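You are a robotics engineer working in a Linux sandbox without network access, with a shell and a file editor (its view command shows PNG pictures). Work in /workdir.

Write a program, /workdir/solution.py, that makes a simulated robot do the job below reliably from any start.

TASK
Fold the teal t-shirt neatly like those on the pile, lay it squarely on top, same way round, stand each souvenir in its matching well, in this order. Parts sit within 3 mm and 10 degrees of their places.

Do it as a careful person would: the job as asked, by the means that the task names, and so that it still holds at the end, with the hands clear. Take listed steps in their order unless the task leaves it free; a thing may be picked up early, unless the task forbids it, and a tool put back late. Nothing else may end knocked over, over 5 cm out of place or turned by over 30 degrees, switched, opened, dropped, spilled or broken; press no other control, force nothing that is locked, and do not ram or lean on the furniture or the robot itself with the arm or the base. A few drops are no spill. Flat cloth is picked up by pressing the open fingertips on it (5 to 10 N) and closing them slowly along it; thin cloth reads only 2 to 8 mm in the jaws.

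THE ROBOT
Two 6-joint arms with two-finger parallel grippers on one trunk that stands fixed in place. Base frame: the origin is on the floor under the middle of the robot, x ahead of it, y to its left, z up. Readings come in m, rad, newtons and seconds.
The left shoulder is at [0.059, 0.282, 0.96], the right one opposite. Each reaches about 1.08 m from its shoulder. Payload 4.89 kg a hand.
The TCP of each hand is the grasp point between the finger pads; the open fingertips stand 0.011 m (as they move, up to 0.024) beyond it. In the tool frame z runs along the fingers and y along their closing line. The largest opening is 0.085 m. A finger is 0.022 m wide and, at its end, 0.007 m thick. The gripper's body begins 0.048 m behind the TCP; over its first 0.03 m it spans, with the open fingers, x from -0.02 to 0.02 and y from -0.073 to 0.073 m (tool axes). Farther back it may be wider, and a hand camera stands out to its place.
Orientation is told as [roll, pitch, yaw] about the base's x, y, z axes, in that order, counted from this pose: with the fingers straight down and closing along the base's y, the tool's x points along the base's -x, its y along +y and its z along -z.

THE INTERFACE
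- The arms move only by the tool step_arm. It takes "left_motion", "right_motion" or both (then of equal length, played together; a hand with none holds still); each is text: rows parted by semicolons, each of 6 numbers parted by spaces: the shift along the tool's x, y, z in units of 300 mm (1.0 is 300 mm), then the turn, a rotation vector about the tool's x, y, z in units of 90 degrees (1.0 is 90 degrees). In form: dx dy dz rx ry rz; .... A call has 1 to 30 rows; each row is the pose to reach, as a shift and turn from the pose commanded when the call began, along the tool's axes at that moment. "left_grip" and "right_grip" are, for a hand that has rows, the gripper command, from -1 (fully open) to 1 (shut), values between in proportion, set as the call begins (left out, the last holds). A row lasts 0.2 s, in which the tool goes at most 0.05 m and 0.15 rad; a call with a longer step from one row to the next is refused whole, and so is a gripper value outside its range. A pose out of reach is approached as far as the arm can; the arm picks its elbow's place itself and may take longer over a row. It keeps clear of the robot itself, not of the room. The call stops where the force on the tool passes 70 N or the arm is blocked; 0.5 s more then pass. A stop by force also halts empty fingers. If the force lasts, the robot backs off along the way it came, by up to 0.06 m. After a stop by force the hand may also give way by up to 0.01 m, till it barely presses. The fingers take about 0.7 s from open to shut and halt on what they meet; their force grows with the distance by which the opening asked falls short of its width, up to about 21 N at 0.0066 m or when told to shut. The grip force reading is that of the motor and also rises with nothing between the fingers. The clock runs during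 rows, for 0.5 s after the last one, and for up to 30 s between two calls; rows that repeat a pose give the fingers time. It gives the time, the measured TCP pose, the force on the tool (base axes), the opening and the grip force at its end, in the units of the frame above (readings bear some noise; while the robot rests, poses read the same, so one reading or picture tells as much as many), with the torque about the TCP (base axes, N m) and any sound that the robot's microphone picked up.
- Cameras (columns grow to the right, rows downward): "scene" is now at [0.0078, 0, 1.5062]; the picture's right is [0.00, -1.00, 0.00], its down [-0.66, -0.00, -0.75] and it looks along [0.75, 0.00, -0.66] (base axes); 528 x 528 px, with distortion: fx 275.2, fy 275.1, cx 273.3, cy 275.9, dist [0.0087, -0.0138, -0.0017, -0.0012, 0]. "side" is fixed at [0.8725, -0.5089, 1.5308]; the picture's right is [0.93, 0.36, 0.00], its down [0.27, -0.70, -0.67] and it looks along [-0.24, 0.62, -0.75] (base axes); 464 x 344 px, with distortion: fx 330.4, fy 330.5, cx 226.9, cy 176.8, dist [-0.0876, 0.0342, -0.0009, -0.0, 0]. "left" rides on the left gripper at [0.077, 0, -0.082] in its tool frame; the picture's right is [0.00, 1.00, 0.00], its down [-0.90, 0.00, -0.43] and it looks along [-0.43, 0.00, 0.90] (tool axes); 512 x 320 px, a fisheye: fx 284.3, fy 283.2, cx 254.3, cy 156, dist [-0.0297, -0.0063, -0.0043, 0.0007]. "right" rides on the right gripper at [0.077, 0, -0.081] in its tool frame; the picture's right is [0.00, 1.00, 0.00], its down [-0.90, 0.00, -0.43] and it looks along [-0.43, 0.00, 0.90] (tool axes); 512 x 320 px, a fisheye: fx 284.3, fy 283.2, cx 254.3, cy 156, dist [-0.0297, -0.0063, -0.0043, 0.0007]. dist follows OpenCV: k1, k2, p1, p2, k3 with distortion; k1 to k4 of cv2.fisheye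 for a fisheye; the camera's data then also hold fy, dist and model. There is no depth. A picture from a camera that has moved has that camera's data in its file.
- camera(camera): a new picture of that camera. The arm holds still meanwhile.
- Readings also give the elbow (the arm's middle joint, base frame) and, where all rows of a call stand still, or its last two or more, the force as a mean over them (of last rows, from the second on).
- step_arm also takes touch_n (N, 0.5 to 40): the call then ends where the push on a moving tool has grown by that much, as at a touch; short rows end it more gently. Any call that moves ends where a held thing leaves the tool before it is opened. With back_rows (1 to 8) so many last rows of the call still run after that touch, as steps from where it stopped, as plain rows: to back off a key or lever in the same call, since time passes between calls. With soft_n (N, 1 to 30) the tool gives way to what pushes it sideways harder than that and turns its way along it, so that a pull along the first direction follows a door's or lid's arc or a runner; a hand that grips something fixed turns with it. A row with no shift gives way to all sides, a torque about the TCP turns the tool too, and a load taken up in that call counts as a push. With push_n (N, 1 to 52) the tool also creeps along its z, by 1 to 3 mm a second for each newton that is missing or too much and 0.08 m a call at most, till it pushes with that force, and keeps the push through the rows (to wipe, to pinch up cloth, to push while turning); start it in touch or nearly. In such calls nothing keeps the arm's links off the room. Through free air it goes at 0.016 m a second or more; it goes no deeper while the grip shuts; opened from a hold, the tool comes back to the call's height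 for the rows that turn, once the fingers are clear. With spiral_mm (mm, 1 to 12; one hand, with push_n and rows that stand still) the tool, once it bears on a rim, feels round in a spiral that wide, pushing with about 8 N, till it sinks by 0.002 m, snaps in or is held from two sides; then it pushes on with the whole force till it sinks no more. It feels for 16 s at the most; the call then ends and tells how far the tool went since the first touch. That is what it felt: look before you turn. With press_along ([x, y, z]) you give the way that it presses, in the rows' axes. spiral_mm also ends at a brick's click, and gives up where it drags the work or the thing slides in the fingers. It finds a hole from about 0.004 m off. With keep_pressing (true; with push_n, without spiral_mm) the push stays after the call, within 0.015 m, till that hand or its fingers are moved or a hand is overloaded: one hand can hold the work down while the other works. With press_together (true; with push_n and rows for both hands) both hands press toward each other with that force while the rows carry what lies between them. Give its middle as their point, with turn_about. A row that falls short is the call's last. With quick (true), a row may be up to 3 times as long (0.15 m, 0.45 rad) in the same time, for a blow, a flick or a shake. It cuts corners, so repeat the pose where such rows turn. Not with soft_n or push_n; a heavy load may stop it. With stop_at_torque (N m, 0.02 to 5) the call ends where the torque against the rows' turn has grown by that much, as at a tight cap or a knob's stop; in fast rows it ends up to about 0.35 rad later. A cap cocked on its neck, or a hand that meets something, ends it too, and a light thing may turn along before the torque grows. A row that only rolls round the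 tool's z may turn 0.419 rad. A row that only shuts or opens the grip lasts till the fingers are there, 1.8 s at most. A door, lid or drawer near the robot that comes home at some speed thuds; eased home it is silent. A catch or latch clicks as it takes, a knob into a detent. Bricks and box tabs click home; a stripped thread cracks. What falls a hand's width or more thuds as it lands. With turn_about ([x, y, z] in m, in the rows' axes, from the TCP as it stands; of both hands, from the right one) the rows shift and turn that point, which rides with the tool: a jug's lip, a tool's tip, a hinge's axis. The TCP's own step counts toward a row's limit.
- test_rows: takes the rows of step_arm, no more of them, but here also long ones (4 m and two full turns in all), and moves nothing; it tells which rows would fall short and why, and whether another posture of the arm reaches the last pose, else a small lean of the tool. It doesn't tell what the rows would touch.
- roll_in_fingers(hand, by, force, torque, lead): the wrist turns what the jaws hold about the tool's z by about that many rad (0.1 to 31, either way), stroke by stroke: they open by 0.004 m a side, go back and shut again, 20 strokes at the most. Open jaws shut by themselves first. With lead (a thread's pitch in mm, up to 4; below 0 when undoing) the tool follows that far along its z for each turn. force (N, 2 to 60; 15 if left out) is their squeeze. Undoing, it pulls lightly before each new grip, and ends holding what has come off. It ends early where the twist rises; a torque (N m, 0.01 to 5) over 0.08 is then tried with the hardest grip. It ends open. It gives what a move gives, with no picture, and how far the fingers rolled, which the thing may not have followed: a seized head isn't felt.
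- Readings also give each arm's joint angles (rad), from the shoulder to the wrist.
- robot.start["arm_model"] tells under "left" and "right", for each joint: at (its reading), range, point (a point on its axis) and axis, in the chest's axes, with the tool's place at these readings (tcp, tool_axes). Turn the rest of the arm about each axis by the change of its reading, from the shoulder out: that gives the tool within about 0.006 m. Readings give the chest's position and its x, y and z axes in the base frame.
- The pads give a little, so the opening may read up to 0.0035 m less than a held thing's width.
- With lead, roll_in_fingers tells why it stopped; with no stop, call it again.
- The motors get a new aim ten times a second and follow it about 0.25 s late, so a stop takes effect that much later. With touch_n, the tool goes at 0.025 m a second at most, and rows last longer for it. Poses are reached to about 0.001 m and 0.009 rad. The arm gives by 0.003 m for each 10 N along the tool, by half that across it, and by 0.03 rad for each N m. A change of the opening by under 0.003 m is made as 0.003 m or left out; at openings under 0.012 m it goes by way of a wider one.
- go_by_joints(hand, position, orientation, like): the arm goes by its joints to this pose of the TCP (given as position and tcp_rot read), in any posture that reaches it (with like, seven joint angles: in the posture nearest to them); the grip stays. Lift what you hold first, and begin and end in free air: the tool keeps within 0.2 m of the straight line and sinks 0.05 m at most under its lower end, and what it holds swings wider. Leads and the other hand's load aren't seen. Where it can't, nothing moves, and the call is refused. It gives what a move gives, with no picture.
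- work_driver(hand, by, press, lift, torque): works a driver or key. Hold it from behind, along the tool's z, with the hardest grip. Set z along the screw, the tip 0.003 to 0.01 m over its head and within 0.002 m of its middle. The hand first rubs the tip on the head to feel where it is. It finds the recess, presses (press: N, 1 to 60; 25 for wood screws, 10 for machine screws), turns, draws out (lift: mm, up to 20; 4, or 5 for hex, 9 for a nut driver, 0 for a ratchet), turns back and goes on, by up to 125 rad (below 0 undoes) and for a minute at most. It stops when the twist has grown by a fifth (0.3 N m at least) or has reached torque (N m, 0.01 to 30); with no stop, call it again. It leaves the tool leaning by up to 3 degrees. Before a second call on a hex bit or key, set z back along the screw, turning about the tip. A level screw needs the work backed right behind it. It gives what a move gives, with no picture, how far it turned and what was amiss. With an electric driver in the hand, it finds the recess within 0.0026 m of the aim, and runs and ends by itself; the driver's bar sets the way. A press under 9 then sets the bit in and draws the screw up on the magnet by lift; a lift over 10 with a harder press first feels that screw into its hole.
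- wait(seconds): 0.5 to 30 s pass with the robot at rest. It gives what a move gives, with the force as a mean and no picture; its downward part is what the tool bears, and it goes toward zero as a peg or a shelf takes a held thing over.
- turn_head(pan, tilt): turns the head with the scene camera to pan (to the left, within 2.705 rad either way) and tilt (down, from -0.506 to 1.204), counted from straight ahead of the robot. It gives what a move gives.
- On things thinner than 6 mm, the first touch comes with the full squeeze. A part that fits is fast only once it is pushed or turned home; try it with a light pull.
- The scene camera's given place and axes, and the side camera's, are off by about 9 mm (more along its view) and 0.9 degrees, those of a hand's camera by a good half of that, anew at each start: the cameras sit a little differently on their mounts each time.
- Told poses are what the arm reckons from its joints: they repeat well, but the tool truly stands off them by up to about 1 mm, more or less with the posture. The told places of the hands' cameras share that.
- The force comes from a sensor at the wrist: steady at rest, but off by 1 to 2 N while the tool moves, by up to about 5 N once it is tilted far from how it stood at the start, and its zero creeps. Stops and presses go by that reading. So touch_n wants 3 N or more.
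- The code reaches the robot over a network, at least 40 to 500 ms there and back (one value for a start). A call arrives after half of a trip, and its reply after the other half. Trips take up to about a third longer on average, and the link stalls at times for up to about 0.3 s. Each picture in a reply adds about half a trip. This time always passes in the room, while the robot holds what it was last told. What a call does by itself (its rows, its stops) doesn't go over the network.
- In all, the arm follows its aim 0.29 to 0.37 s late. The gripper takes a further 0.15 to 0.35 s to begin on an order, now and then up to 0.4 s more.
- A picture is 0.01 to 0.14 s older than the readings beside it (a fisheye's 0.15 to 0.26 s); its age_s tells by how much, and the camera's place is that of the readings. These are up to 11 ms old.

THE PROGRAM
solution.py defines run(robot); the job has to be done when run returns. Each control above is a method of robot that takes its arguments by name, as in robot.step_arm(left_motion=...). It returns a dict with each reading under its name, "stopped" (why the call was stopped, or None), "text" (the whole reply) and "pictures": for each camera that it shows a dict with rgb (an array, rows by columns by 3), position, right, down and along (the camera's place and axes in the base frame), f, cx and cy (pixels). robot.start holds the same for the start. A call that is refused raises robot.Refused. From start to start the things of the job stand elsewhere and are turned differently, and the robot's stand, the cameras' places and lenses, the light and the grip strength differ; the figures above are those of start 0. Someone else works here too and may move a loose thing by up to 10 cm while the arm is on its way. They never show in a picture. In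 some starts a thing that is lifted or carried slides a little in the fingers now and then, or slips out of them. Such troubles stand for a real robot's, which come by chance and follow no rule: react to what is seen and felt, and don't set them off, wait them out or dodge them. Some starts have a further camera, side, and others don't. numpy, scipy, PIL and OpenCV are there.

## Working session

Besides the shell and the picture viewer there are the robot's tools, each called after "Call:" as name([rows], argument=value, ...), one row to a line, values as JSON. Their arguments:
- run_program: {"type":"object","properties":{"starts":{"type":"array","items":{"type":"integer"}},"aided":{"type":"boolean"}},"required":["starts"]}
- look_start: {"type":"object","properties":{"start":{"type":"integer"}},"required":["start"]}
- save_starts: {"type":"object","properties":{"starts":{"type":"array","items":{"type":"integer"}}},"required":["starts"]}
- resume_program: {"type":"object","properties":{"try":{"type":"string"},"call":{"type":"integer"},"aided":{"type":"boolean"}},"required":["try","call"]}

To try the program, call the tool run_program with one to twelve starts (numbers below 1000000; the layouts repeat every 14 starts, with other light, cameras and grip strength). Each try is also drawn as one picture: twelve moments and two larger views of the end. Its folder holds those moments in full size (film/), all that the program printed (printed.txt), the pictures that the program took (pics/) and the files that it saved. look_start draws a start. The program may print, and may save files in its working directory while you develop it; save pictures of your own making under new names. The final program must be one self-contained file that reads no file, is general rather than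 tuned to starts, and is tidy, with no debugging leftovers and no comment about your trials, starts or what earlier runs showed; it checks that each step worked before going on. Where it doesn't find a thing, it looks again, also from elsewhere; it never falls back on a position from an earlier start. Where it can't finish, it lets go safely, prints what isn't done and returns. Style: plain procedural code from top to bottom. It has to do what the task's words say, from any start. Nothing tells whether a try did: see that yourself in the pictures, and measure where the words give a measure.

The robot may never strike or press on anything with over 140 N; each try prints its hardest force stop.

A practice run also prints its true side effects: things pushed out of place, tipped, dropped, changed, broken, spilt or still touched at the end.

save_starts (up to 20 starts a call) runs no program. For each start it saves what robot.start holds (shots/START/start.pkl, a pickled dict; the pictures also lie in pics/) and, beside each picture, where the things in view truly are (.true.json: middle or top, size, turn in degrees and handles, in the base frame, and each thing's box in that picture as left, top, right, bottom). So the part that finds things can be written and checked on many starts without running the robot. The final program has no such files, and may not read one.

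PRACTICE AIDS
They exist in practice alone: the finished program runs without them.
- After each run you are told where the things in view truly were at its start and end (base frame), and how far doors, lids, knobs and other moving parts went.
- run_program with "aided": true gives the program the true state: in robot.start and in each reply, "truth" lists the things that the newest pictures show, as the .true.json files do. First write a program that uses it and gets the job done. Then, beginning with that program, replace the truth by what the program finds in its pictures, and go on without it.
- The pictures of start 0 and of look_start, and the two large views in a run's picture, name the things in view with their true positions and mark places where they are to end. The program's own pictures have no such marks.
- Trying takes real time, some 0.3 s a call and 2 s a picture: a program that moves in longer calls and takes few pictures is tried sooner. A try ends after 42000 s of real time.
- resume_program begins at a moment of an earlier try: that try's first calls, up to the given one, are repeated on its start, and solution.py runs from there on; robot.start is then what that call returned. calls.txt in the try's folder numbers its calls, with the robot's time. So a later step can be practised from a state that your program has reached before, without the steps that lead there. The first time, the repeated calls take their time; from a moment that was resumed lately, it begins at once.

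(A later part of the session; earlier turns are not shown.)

```bash
cd /workdir; ls; ls src dev runs; wc -l src/*.py
```

```text
dev
pics
runs
shots
solution.py
src
start0
v
dev:
build.sh
clear0.py
cloth0.py
exp1.py
exp2.py
exp3.py
fake.py
fold0.py
lib.py
load.py
main_rigid.py
mk.sh
multi.py
show.py
t1.py
t10.py
t11.py
t12.py
t13.py
t2.py
t3.py
t4.py
t5.py
t6.py
t7.py
t8.py
t9.py
top.py

runs:
002_start8
003_start8
004_start8
005_start11
005_start12
005_start8
005_start9
006_start0
006_start1
006_start10
006_start11
006_start2
006_start3
006_start4
006_start5
006_start6
006_start7
006_start8
006_start9
007_start4
008_start6
009_start8

src:
a_base.py
b_vision.py
c_things.py
d_carry.py
z_dev.py
  227 src/a_base.py
  173 src/b_vision.py
  205 src/c_things.py
  363 src/d_carry.py
   33 src/z_dev.py
 1001 total
```

```bash
cd /workdir; cat src/a_base.py src/b_vision.py
```

```text
"""Fold the teal t-shirt, lay it on the pile and stand the souvenirs in their wells.

The middle of the table is cleared first. The shirt is opened out by its corners, laid face down
and folded with both hands. The pile is slid within reach of both hands for the packet, then pile
and stand go back where they were and the souvenirs are set into their wells.
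"""
import cv2
import numpy as np
from scipy.optimize import least_squares
from scipy.spatial.transform import Rotation

HANDS = ('left', 'right')
OTHER = {'left': 'right', 'right': 'left'}
SIDE = {'left': 1, 'right': -1}
AHEAD, LEFT, UP = np.eye(3)
FINGERS_DOWN = np.diag([-1.0, 1.0, -1.0])
WIDE = 0.085
TABLE = 0.74

state = {}


class Setback(Exception):
    """A step did not work out."""


# ---------------------------------------------------------------- geometry

def vec(*values):
    return np.array(values, float)


def unit(v):
    return np.asarray(v, float) / max(np.linalg.norm(v), 1e-12)


def dist(a, b):
    """Distance as seen from above."""
    return float(np.hypot(a[0] - b[0], a[1] - b[1]))


def level(p, z):
    return vec(p[0], p[1], z)


def heading(angle):
    return vec(np.cos(angle), np.sin(angle), 0)


def bearing(v):
    return float(np.arctan2(v[1], v[0]))


def wrap(angle, period=2 * np.pi):
    return (angle + period / 2) % period - period / 2


def spin(rotvec):
    return Rotation.from_rotvec(np.asarray(rotvec, float)).as_matrix()


def angle_between(a, b):
    return Rotation.from_matrix(a.T @ b).magnitude()


def down(yaw=0.0, tilt=0.0, roll=0.0):
    """Tool axes with the fingers down, tilted toward the heading `yaw` and closing across it."""
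    return Rotation.from_euler('xyz', [roll, -tilt, yaw]).as_matrix() @ FINGERS_DOWN


def blend(a, b, share):
    turn = Rotation.from_matrix(a[1].T @ b[1]).as_rotvec()
    return a[0] + (b[0] - a[0]) * share, a[1] @ spin(turn * share)


def tip_depth(opening):
    """How far the fingertips stand beyond the TCP."""
    return np.sqrt(0.0572 ** 2 - (opening / 2 - 0.0054) ** 2) - 0.0328


def tips_at(point, axes, opening=0.0):
    """The tool pose that puts the fingertips at a point."""
    return np.asarray(point, float) - axes[:, 2] * tip_depth(opening), axes


# ---------------------------------------------------------------- reach

def arm_base(hand):
    return vec(0.06, 0.42 * SIDE[hand], 0.96)


def outward(hand, p):
    return bearing(np.asarray(p) - arm_base(hand))


def posture(hand, p, axes):
    """Stretch of the two long links and the three wrist angles, with the elbow up."""
    s, z = -SIDE[hand], axes[:, 2]
    wrist = np.asarray(p) - 0.242 * z - arm_base(hand)
    swing = bearing(wrist) - np.arcsin(np.clip(s * 0.134 / np.hypot(wrist[0], wrist[1]), -1, 1))
    u, v = heading(swing), heading(swing + np.pi / 2)
    link = unit(np.cross(z, v))
    x, y = (wrist - 0.1 * link) @ u, wrist[2] - 0.1 * link[2]
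    stretch = np.hypot(x, y)
    elbow = np.arccos(np.clip((stretch ** 2 - 0.425 ** 2 - 0.392 ** 2) / (2 * 0.425 * 0.392), -1, 1))
    shoulder = np.arctan2(x, y) - np.arctan2(0.392 * np.sin(elbow), 0.425 + 0.392 * np.cos(elbow))
    pitch = shoulder + elbow + np.arctan2(link[2], link @ u)
    roll = s * np.arctan2(np.cross(link, -axes[:, 0]) @ z, link @ -axes[:, 0])
    return stretch, pitch, np.arccos(np.clip(s * z @ v, -1, 1)), roll


def reachable(hand, p, axes, limit=0.806):
    stretch, pitch, bend, roll = posture(hand, p, axes)
    return 0.2 < stretch < limit and -1.05 < pitch < 4.65 and 0.3 < bend < 2.84 and abs(roll) < 2.95


def raised(hand, pose, z):
    """The pose lifted toward the height z as far as the arm reaches."""
    for height in np.arange(z, pose[0][2], -0.01):
        if posture(hand, level(pose[0], height), pose[1])[0] < 0.809:
            return level(pose[0], height), pose[1]
    return pose


def least_tilt(hand, tip, yaw, rise=0.04):
    """The least tilt toward the heading `yaw` with which the fingertips reach a place, or None."""
    for tilt in np.arange(0, 0.8, 0.04):
        if reachable(hand, *tips_at(tip + UP * rise, down(yaw, tilt))):
            return tilt
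    return None


# ---------------------------------------------------------------- motion

def call(control, **arguments):
    reply = getattr(state['robot'], control)(**arguments)
    if 'left_position' in reply:
        state['reading'] = reply
    return reply


def measured(hand):
    roll, pitch, yaw = state['reading'][hand + '_tcp_rot']
    return np.array(state['reading'][hand + '_position']), down(yaw, -pitch, roll)


def opening(hand):
    return state['reading'][hand + '_grip_width']


def force(hand):
    return np.array(state['reading'][hand + '_force'])


def aim(hand):
    """The pose that the hand was last sent to."""
    return state['aim'][hand]


def play(paths, grips=None, **options):
    """One call of step_arm through the given poses. Tells whether it ran to its end."""
    for hand, path in paths.items():
        origin, axes = aim(hand)
        rows = [np.r_[axes.T @ (p - origin) / 0.3, Rotation.from_matrix(axes.T @ r).as_rotvec() / (np.pi / 2)]
                for p, r in path]
        options[hand + '_motion'] = ';'.join(' '.join('%.5f' % value for value in row) for row in rows)
        if grips and hand in grips:
            options[hand + '_grip'] = float(np.clip(1 - 2 * grips[hand] / WIDE, -1, 1))
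    reply = call('step_arm', **options)
    done = not reply['stopped']
    for hand, path in paths.items():
        here = measured(hand)
        there = np.linalg.norm(here[0] - path[-1][0]) < 0.007 and angle_between(here[1], path[-1][1]) < 0.04
        state['aim'][hand] = path[-1] if there and not reply['stopped'] and 'push_n' not in options else here
        done = done and (there or 'push_n' in options)
    check_reply(reply, paths, done)  #D
    return done


def move(ways, speed=0.2, turn=0.7, grips=None, settle=0, **options):
    """Move hands together through poses (hand -> pose or list of poses), in m/s and rad/s."""
    ways = {hand: way if isinstance(way, list) else [way] for hand, way in ways.items()}
    paths = {hand: [aim(hand)] for hand in ways}
    for goals in zip(*ways.values()):
        legs = [(paths[hand][-1], goal) for hand, goal in zip(ways, goals)]
        seconds = max(max(np.linalg.norm(b[0] - a[0]) / speed, angle_between(a[1], b[1]) / turn) for a, b in legs)
        rows = int(np.ceil(seconds / 0.2 - 1e-4))
        for hand, (a, b) in zip(ways, legs):
            paths[hand] += [blend(a, b, (k + 1) / rows) for k in range(rows)]
    paths = {hand: (path[1:] or path) + path[-1:] * settle for hand, path in paths.items()}
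    if speed > 0.24 or turn > 0.74:
        options['quick'] = True
    for first in range(0, len(next(iter(paths.values()))), 30):
        if not play({hand: path[first:first + 30] for hand, path in paths.items()}, grips, **options):
            return False
        grips = None
    return True


def grip(grips, rows=3):
    return play({hand: [aim(hand)] * rows for hand in grips}, grips)


def travel(goals, height=0.86, grips=None, speed=0.35, settle=0):
    """Take hands to poses by going up, across and down, never rolling a wrist through its stop."""
    ways = {}
    for hand, goal in goals.items():
        start, end = raised(hand, aim(hand), height), raised(hand, goal, height)
        middle = blend(start, end, 0.5)
        rolls = [posture(hand, *blend(start, end, s))[3] for s in np.linspace(0, 1, 12)]
        if np.abs(np.diff(rolls)).max() > 2.0:
            middle = middle[0], middle[1] @ spin(UP * np.pi)
        ways[hand] = [start, within_reach(hand, middle), end, goal]
    return move(ways, speed, 1.3, grips, settle)


def within_reach(hand, pose):
    """The pose drawn back toward the arm's base until the arm reaches it."""
    p, axes = pose
    while posture(hand, p, axes)[0] > 0.81 and dist(p, arm_base(hand)) > 0.5:
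        p = p - heading(outward(hand, p)) * 0.01
    return p, axes


def rest_pose(hand):
    return vec(0.55, 0.42 * SIDE[hand], 1.03), down()


# ---------------------------------------------------------------- cameras

def photo(camera):
    """A new picture, with a hand camera's place corrected and the colours prepared."""
    picture = dict(call('camera', camera=camera)['pictures'][camera])
    keep(camera, picture)  #D
    return prepared(camera, picture, measured(camera) if camera in HANDS else None)


def prepared(camera, picture, tool):
    picture['axes'] = np.c_[picture['right'], picture['down'], picture['along']]
    picture['tool'] = tool
    if camera in state['mount']:
        picture = remounted(picture, state['mount'][camera])
    logs = np.log(cv2.GaussianBlur(picture['rgb'].astype(np.float32), (0, 0), 0.8) + 6)
    red, blue, light = logs[..., 0] - logs[..., 1], logs[..., 2] - logs[..., 1], logs[..., 1]
    table = (blue < -0.3) & (blue > -0.85) & (red > -0.05) & (red < 0.3) & (light > 4.2)
    if table.sum() > 3000 or camera not in state['table_colour']:
        state['table_colour'][camera] = [np.median(channel[table]) for channel in (red, blue, light)]
    picture['red'], picture['blue'], picture['light'] = (
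        channel - base for channel, base in zip((red, blue, light), state['table_colour'][camera]))
    return picture


def remounted(picture, error):
    """The picture's data with the camera shifted and turned on its hand."""
    tool = picture['tool'][1]
    return dict(picture, position=picture['position'] + tool @ error[:3], axes=spin(tool @ error[3:]) @ picture['axes'])


def project(picture, points):
    """Pixels of points."""
    x, y, z = np.moveaxis((np.asarray(points, float) - picture['position']) @ picture['axes'], -1, 0)
    k = picture['dist']
    if picture['model'] == 'fisheye':
        r = np.maximum(np.hypot(x, y), 1e-9)
        t = np.minimum(np.arctan2(r, z), 1.5)
        scale = t * np.polyval([k[3], k[2], k[1], k[0], 1], t * t) / r
        u, v = x * scale, y * scale
    else:
        x, y = x / np.maximum(z, 1e-3), y / np.maximum(z, 1e-3)
        r2 = np.minimum(x * x + y * y, 3.0)
        scale = np.polyval([k[4], k[1], k[0], 1], r2)
        u = x * scale + 2 * k[2] * x * y + k[3] * (r2 + 2 * x * x)
        v = y * scale + k[2] * (r2 + 2 * y * y) + 2 * k[3] * x * y
    return np.stack([picture['f'] * u + picture['cx'], picture['fy'] * v + picture['cy']], -1)


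def rays(picture, pixels):
    """Directions of view of pixels."""
    pixels = np.asarray(pixels, float).reshape(-1, 2)
    flat = (pixels - [picture['cx'], picture['cy']]) / [picture['f'], picture['fy']]
    k = np.asarray(picture['dist'], float)
    if picture['model'] == 'fisheye':
        t = r = np.maximum(np.linalg.norm(flat, axis=1), 1e-9)
        for _ in range(8):
            t = r / np.polyval([k[3], k[2], k[1], k[0], 1], t * t)
        local = np.c_[flat * (np.sin(t) / r)[:, None], np.cos(t)]
    else:
        local = np.c_[cv2.undistortPoints(flat[:, None], np.eye(3), k)[:, 0], np.ones(len(flat))]
        local /= np.linalg.norm(local, axis=1)[:, None]
    return local @ picture['axes'].T


def on_level(picture, pixels, z):
    """Where the pixels' rays meet the level plane at the height z."""
    d = rays(picture, pixels)
    return picture['position'] + d * ((z - picture['position'][2]) / np.minimum(d[:, 2], -1e-3))[:, None]


def sample(image, pixels, outside=0.0):
    """Image values at an array of pixel places."""
    flat = pixels.reshape(-1, pixels.shape[-2], 2).astype(np.float32)
    values = cv2.remap(image.astype(np.float32), flat, None, cv2.INTER_LINEAR, borderValue=outside)
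    return values.reshape(pixels.shape[:-1])


def blobs(mask, least):
    """The connected patches of a mask, largest first."""
    count, labels, stats, _ = cv2.connectedComponentsWithStats(mask.astype(np.uint8), connectivity=4)
    order = sorted(range(1, count), key=lambda i: -stats[i, 4])
    return [labels == i for i in order if stats[i, 4] >= least]


def morph(mask, operation, size):
    kernel = cv2.getStructuringElement(cv2.MORPH_ELLIPSE, (size, size))
    return cv2.morphologyEx(mask.astype(np.uint8), operation, kernel) > 0


def pixels_of(mask):
    return np.argwhere(mask)[:, ::-1].astype(float)


def solve(misses, start, guess, spread, tolerance, rounds=4):
    """Robust least squares: parameters near `guess` (by `spread`) that make the misses small."""
    values = np.array(start, float)
    for _ in range(rounds):
        miss = misses(values)
        slopes = np.stack([(misses(values + step) - miss) * 100 for step in np.diag(spread) / 100], axis=1)
        weighted = slopes.T / (1 + (miss / tolerance) ** 2)
        values -= spread * np.linalg.solve(weighted @ slopes + np.eye(len(values)),
                                           weighted @ miss + (values - guess) / spread)
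    return values


def normals_of(points, onward):
    """Unit normals in the picture, to the left of the way from `points` to `onward`."""
    along = (onward - points) / np.linalg.norm(onward - points, axis=1)[:, None]
    return along[:, ::-1] * [1, -1]


def edge_fit(image, outline, start, guess, spread, reaches, least):
    """Move an outline onto the image's edges.

    outline(values) gives pixels on the edges and pixels a little onward, with the light side to the left.
    Returns the values and, for each point of the outline, whether it lies on an edge.
    """
    values = start
    for reach in reaches:
        points, onward = outline(values)
        normals = normals_of(points, onward)
        steps = np.arange(-reach - 1, reach + 1.01, 0.25)
        profile = sample(image, points[:, None] + normals[:, None] * steps[:, None], np.nan)
        slope, steps = np.nan_to_num(profile[:, 8:] - profile[:, :-8]), steps[4:-4]
        weight = np.maximum(slope - 0.6 * slope.max(axis=1, keepdims=True), 0)
        weight *= np.abs(steps - steps[slope.argmax(axis=1), None]) < 2.5
        edges = points + normals * (weight @ steps / np.maximum(weight.sum(axis=1), 1e-9))[:, None]
        seen = slope.max(axis=1) > least

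        def misses(trial):
            return ((outline(trial)[0] - edges) * normals).sum(axis=1) * seen

        values = solve(misses, values, guess, spread, 0.4 * reach)
    return values, seen & (np.abs(misses(values)) < 1.2)


def finger_edges(gap):
    """Points on the fingertips' outline as the hand camera sees it, and points a little onward, in tool axes."""
    tip, points, onward = tip_depth(gap) + FM[0], [], []  #D
    for s in (-1, 1):
        inner, outer = s * (gap / 2 + FM[1]), s * (gap / 2 + FM[2])
        x0, x1 = FM[3], FM[4]
        edges = [((x1, inner, tip - 0.028), (x1, inner, tip - 0.005), 8),
                 ((x1 + 0.003, inner, tip), (x0 - 0.003, inner, tip), 8),
                 ((x0, inner + s * 0.0015, tip), (x0, outer - s * 0.0015, tip), 12),
                 ((x0, outer, tip - 0.002), (x0, outer, tip - 0.008), 4)]
        for a, b, count in edges:
            points.append(np.linspace(a, b, count))
            onward.append(points[-1] + s * unit(np.subtract(b, a)) * 0.001)
    return np.vstack(points), np.vstack(onward)
FM = [0, 0, 0.0075, 0.011, -0.011]


def mount_error(picture, gap):
    """How the hand camera sits off its told place, from where it sees its own fingertips."""
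    p, axes = picture['tool']
    points, onward = (p + local @ axes.T for local in finger_edges(gap))
    image = cv2.GaussianBlur(picture['rgb'][..., 0].astype(np.float32), (0, 0), 0.6)

    def outline(error):
        moved = remounted(picture, error)
        return project(moved, points), project(moved, onward)

    guess, spread = np.zeros(6), vec(0.003, 0.003, 0.003, 0.004, 0.004, 0.004)
    told, side = outline(guess)[0], 2 * normals_of(*outline(guess))
    shifts = np.mgrid[-40:41, -32:33].reshape(2, -1).T[:, None]
    contrast = np.minimum(sample(image, told + side + shifts) - sample(image, told - side + shifts), 70)
    best = contrast.reshape(len(shifts), 2, -1).sum(axis=2).argmax(axis=0)
    found = told + np.repeat(shifts[best, 0], len(told) // 2, axis=0)
    start = solve(lambda error: (outline(error)[0] - found).ravel() / 4, guess, guess, spread, 50)
    return edge_fit(image, outline, start, guess, spread, (5, 3, 2), 15)
```

```bash
cd /workdir; cat src/c_things.py
```

```text
# ---------------------------------------------------------------- the stand and the souvenirs

def block(x, y, *heights):
    return [(a * x / 2, b * y / 2, z) for z in heights for a in (-1, 1) for b in (-1, 1)]


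def turned(*rings):
    return [(r * np.cos(a), r * np.sin(a), z) for r, z in rings for a in np.arange(16) * np.pi / 8]


STAND_SIZE, STAND_TOP, WELL_DEPTH = (0.096, 0.144), TABLE + 0.014, 0.008
UPRIGHT = np.eye(3)

# shape: corners of the hull, from the middle of the foot. widths: across x and y, or one for a round part.
# grip: height of the fingertips. well, hole: middle and size in the stand. falls: how it lies when toppled.
SOUVENIRS = {
    'house': dict(shape=block(0.036, 0.024, 0, 0.0225) + block(0.036, 0, 0.036), widths=(0.036, 0.024), grip=0.012,
                  well=(0, 0), hole=(0.0375, 0.0255), falls=[(1.571, 0, 0), (2.3, 0, 0), (0, 1.571, 0)]),
    'cube': dict(shape=block(0.023, 0.023, 0, 0.025) + block(0.025, 0.025, 0.001, 0.024), widths=(0.025, 0.025),
                 grip=0.012, well=(0.0225, 0.045), hole=(0.0265, 0.0265), falls=[]),
    'vase': dict(shape=turned((0.010, 0), (0.013, 0.015), (0.013, 0.020), (0.009, 0.046)), widths=(0.026,),
                 grip=0.012, well=(0.0225, -0.045), hole=(0.0215,), falls=[(1.571, 0, 0)]),
    'pawn': dict(shape=turned((0.014, 0), (0.014, 0.005), (0.0105, 0.0355), (0.007, 0.041), (0, 0.044)),
                 widths=(0.020,), grip=0.024, well=(-0.0225, 0.045), hole=(0.0295,), falls=[(1.68, 0, 0)]),
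    'tower': dict(shape=block(0.016, 0.016, 0, 0.040) + block(0, 0, 0.054), widths=(0.016, 0.016), grip=0.022,
                  well=(-0.0225, -0.045), hole=(0.0175, 0.0175), falls=[(1.571, 0, 0)]),
}


def placed(points, where, z):
    """Points of a thing's own frame with the thing at (x, y, yaw) and the height z."""
    return np.asarray(points, float) @ spin(UP * where[2]).T + level(where, z)


def well_rims(names):
    """Points round the rims of these souvenirs' wells, and points a little onward, in the stand's frame."""
    points, onward = [], []
    for part in (SOUVENIRS[name] for name in names):
        for k in range(16):
            angle = k * np.pi / 8 if len(part['hole']) == 1 else k // 4 * np.pi / 2
            out, along = heading(angle), heading(angle - np.pi / 2)
            if len(part['hole']) == 1:
                point = out * part['hole'][0] / 2
            else:
                point = (out + along * (k % 4 - 1.5) * 0.45) * vec(*part['hole'], 0) / 2
            points.append(point + vec(*part['well'], 0))
            onward.append(points[-1] + along * 0.001)
    return np.array(points), np.array(onward)


def top_view(picture, image, box, step, z):
    """An image as it lies on the level plane z, and the places of the cells. box is (x0, x1, y0, y1)."""
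    xs, ys = np.arange(box[0], box[1], step), np.arange(box[2], box[3], step)
    places = np.stack(np.broadcast_arrays(xs[:, None], ys[None], z), -1)
    return sample(image, project(picture, places)), places


def fit_stand(picture, guess):
    """The stand's (x, y, yaw) near a guess, by the rims of its empty wells, and the share of them that fits."""
    points, onward = well_rims([name for name in SOUVENIRS if name not in state['seated']])

    def outline(where):
        return project(picture, placed(points, where, STAND_TOP)), project(picture, placed(onward, where, STAND_TOP))

    side = 1.5 * normals_of(*outline(guess))
    turns = (-0.08, -0.04, 0, 0.04, 0.08) if len(points) > 32 else (0,)
    trials = guess + np.array([(x, y, turn) for x, y in np.mgrid[-7:8, -7:8].reshape(2, -1).T * 0.0016 for turn in turns])
    pixels = project(picture, np.array([placed(points, where, STAND_TOP) for where in trials]))
    contrast = np.clip(sample(picture['light'], pixels + side) - sample(picture['light'], pixels - side), -0.15, 0.15)
    start = trials[contrast.sum(axis=1).argmax()]
    where, on_edge = edge_fit(picture['light'], outline, start, start, vec(0.005, 0.005, 0.02), (3, 2, 1.5), 0.04)
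    return where, on_edge.mean()


def find_stand(picture):
    """The stand's (x, y, yaw), or None."""
    wood = (picture['red'] > 0.06) & (picture['red'] < 0.27) & (np.abs(picture['blue'] - 0.05) < 0.2)
    view, places = top_view(picture, wood & (picture['light'] > -0.8), (0.55, 1.25, -0.4, 0.7), 0.002, STAND_TOP)
    fits = []
    for patch in blobs(morph(morph(view > 0.5, cv2.MORPH_OPEN, 3), cv2.MORPH_CLOSE, 9), 1200)[:3]:
        middle, size, angle = cv2.minAreaRect(places[patch][:, :2].astype(np.float32))
        if 0.12 < max(size) < 0.19:
            yaw = np.radians(angle) + (np.pi / 2 if size[0] > size[1] else 0)
            fits += [fit_stand(picture, vec(*middle, yaw + flip)) for flip in (0, np.pi)]
    where, share = max(fits, key=lambda fit: fit[1], default=(None, 0))
    return where if share > 0.7 else None


def own_fingers(picture):
    """Where a hand camera sees its own fingers, with a margin."""
    dark = morph((picture['light'] < -0.85) & (np.abs(picture['red']) < 0.3), cv2.MORPH_OPEN, 3)
    fingers = sum((patch for patch in blobs(dark, 500) if patch[-1].any()), np.zeros(dark.shape)) > 0
    return morph(fingers, cv2.MORPH_DILATE, 7)


def teal(picture):
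    """Where the picture shows the shirts' colour."""
    r, g, b = cv2.split(cv2.GaussianBlur(picture['rgb'].astype(np.float32), (0, 0), 0.7))
    return (r < 0.72 * g - 1) & (r < 0.66 * b + 3) & (b > 0.72 * g) & (picture['blue'] < 0.62 - 0.1 * picture['red']) & (g > 14)


def colour_of(picture, name):
    """Where the picture shows a souvenir's colour."""
    red, blue, light = picture['red'], picture['blue'], picture['light']
    purple = (blue > 0.3) & (red > 0.03) & (red < 0.12 + 0.4 * blue)
    yellow = (blue < -0.2) & (red > 0.0) & (red < 0.2 - 0.15 * blue)
    if name == 'cube':
        mask = yellow
    elif name == 'tower':
        mask = purple & ~own_fingers(picture)
    elif name == 'pawn':
        glare = cv2.morphologyEx(blue, cv2.MORPH_OPEN, np.ones((55, 55), np.uint8))
        mask = (blue > np.maximum(0.14 + 0.7 * glare, 0.14)) & (red < 0.03) & (red > -0.22) & (light > -0.6)
        mask &= ~morph(own_fingers(picture), cv2.MORPH_DILATE, 7)
    else:
        house = morph((red + 0.3 * blue > 0.8) & ~purple, cv2.MORPH_OPEN, 5)
        vase = morph((red > 0.42) & (blue < -0.3) & (red < 0.8) & ~yellow, cv2.MORPH_OPEN, 5)
        far = [cv2.distanceTransform((~core).astype(np.uint8), cv2.DIST_L2, 3) for core in (house, vase)]
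        mine, other = far if name == 'house' else far[::-1]
        mask = (red > 0.27) & ~purple & ~yellow & (mine < other) & (mine < 45)
    return morph(mask, cv2.MORPH_OPEN, 3)


def fit_silhouette(picture, patch, shape, z, yaws):
    """(misfit in m, (x, y, yaw)) of a convex shape on the level z whose silhouette is the patch."""
    ways = np.array([heading(a)[:2] for a in np.arange(24) * np.pi / 12]).T
    pixels = pixels_of(patch)
    reach = (pixels @ ways).max(axis=0)
    middle = on_level(picture, pixels.mean(axis=0), z + np.mean(shape, axis=0)[2])[0]

    def misses(values):
        return (project(picture, placed(shape, values, z)) @ ways).max(axis=0) + values[3] - reach

    fits = []
    for yaw in yaws:
        guess = vec(middle[0], middle[1], yaw, -0.6)
        values = solve(misses, guess, guess, vec(0.02, 0.02, 1.0, 0.25), 1.5, 5)
        misfit = np.sqrt(np.mean(misses(values) ** 2) + 0.25 * (values[3] - guess[3]) ** 2)
        fits.append((misfit * np.linalg.norm(middle - picture['position']) / picture['f'], tuple(values[:3])))
    return min(fits)


def resting(name, rest):
    """A souvenir's hull as it rests in the attitude `rest`, and how far that lifts the middle of its foot."""
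    shape = np.array(SOUVENIRS[name]['shape']) @ rest.T
    return shape - UP * shape[:, 2].min(), -shape[:, 2].min()


def patches_of(picture, name):
    """The patches in a picture that have a souvenir's colour and about its size."""
    cloth = teal(picture)
    for patch in blobs(colour_of(picture, name), 50)[:25]:
        spot = on_level(picture, pixels_of(patch).mean(axis=0), TABLE + 0.02)[0]
        area = patch.sum() * (np.linalg.norm(spot - picture['position']) / picture['f']) ** 2
        if 0.5 < spot[0] < 1.25 and 0.00018 < area < 0.003 and not (patch[[0, -1]].any() or patch[:, [0, -1]].any()):
            rim = morph(patch, cv2.MORPH_DILATE, 15) & ~morph(patch, cv2.MORPH_DILATE, 7)
            paler = np.median(picture['blue'][patch]) - np.median(picture['blue'][rim])
            if cloth[rim].mean() < 0.8 and (name != 'pawn' or paler > 0.13):
                yield patch


def find_souvenir(picture, name):
    """A souvenir on the table, upright or toppled: dict of where (x, y, yaw), rest, floor and misfit; or None."""
    part, fits = SOUVENIRS[name], []
    period = np.pi if name == 'house' else np.pi / 2 if len(part['widths']) == 2 else 0.1
    for patch in patches_of(picture, name):
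        for rest in [UPRIGHT] + [spin(fall) for fall in part['falls']]:
            yaws = np.arange(0, period, np.pi / 6) if rest is UPRIGHT else np.arange(8) * np.pi / 4
            misfit, where = fit_silhouette(picture, patch, resting(name, rest)[0], TABLE, yaws)
            fits.append(dict(where=vec(*where), rest=rest, floor=TABLE, misfit=misfit + 0.0004 * (rest is not UPRIGHT)))
            if misfit < 0.0009:
                break
    best = min(fits, key=lambda fit: fit['misfit'], default=None)
    return best if best and best['misfit'] < 0.0022 else None


def well_of(name):
    """(x, y, yaw) of a souvenir's well."""
    stand = state['stand']
    return vec(*placed(vec(*SOUVENIRS[name]['well'], 0), stand, 0)[:2], stand[2])


def looks_seated(picture, name):
    """Whether the picture shows the souvenir standing on the floor of its well."""
    well = well_of(name)
    shape = np.array(SOUVENIRS[name]['shape']) - UP * WELL_DEPTH
    shape[:, 2] = np.maximum(shape[:, 2], 0)
    for patch in patches_of(picture, name):
        misfit, where = fit_silhouette(picture, patch, shape, STAND_TOP, [well[2]])
        log('seated?', name, misfit, vec(*where) - well)  #D
        if misfit < 0.0015 and dist(where, well) < 0.003:
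            return True
    return False


def table_edges(picture):
    """The table's near edge (x) and its left end (y)."""
    bare = (np.abs(picture['red']) < 0.09) & (np.abs(picture['blue']) < 0.2) & (picture['light'] > -0.8)
    view, places = top_view(picture, bare, (0.4, 1.0, -0.3, 0.8), 0.003, TABLE)
    top = blobs(morph(view > 0.5, cv2.MORPH_OPEN, 5), 100)[0]
    near = [places[top[:, j], j, 0].min() for j in range(top.shape[1]) if top[:, j].any() and abs(places[0, j, 1]) < 0.3]
    left = [places[i, top[i], 1].max() for i in range(top.shape[0]) if top[i].any() and 0.62 < places[i, 0, 0] < 0.9]
    return np.median(near), np.percentile(left, 60)
```

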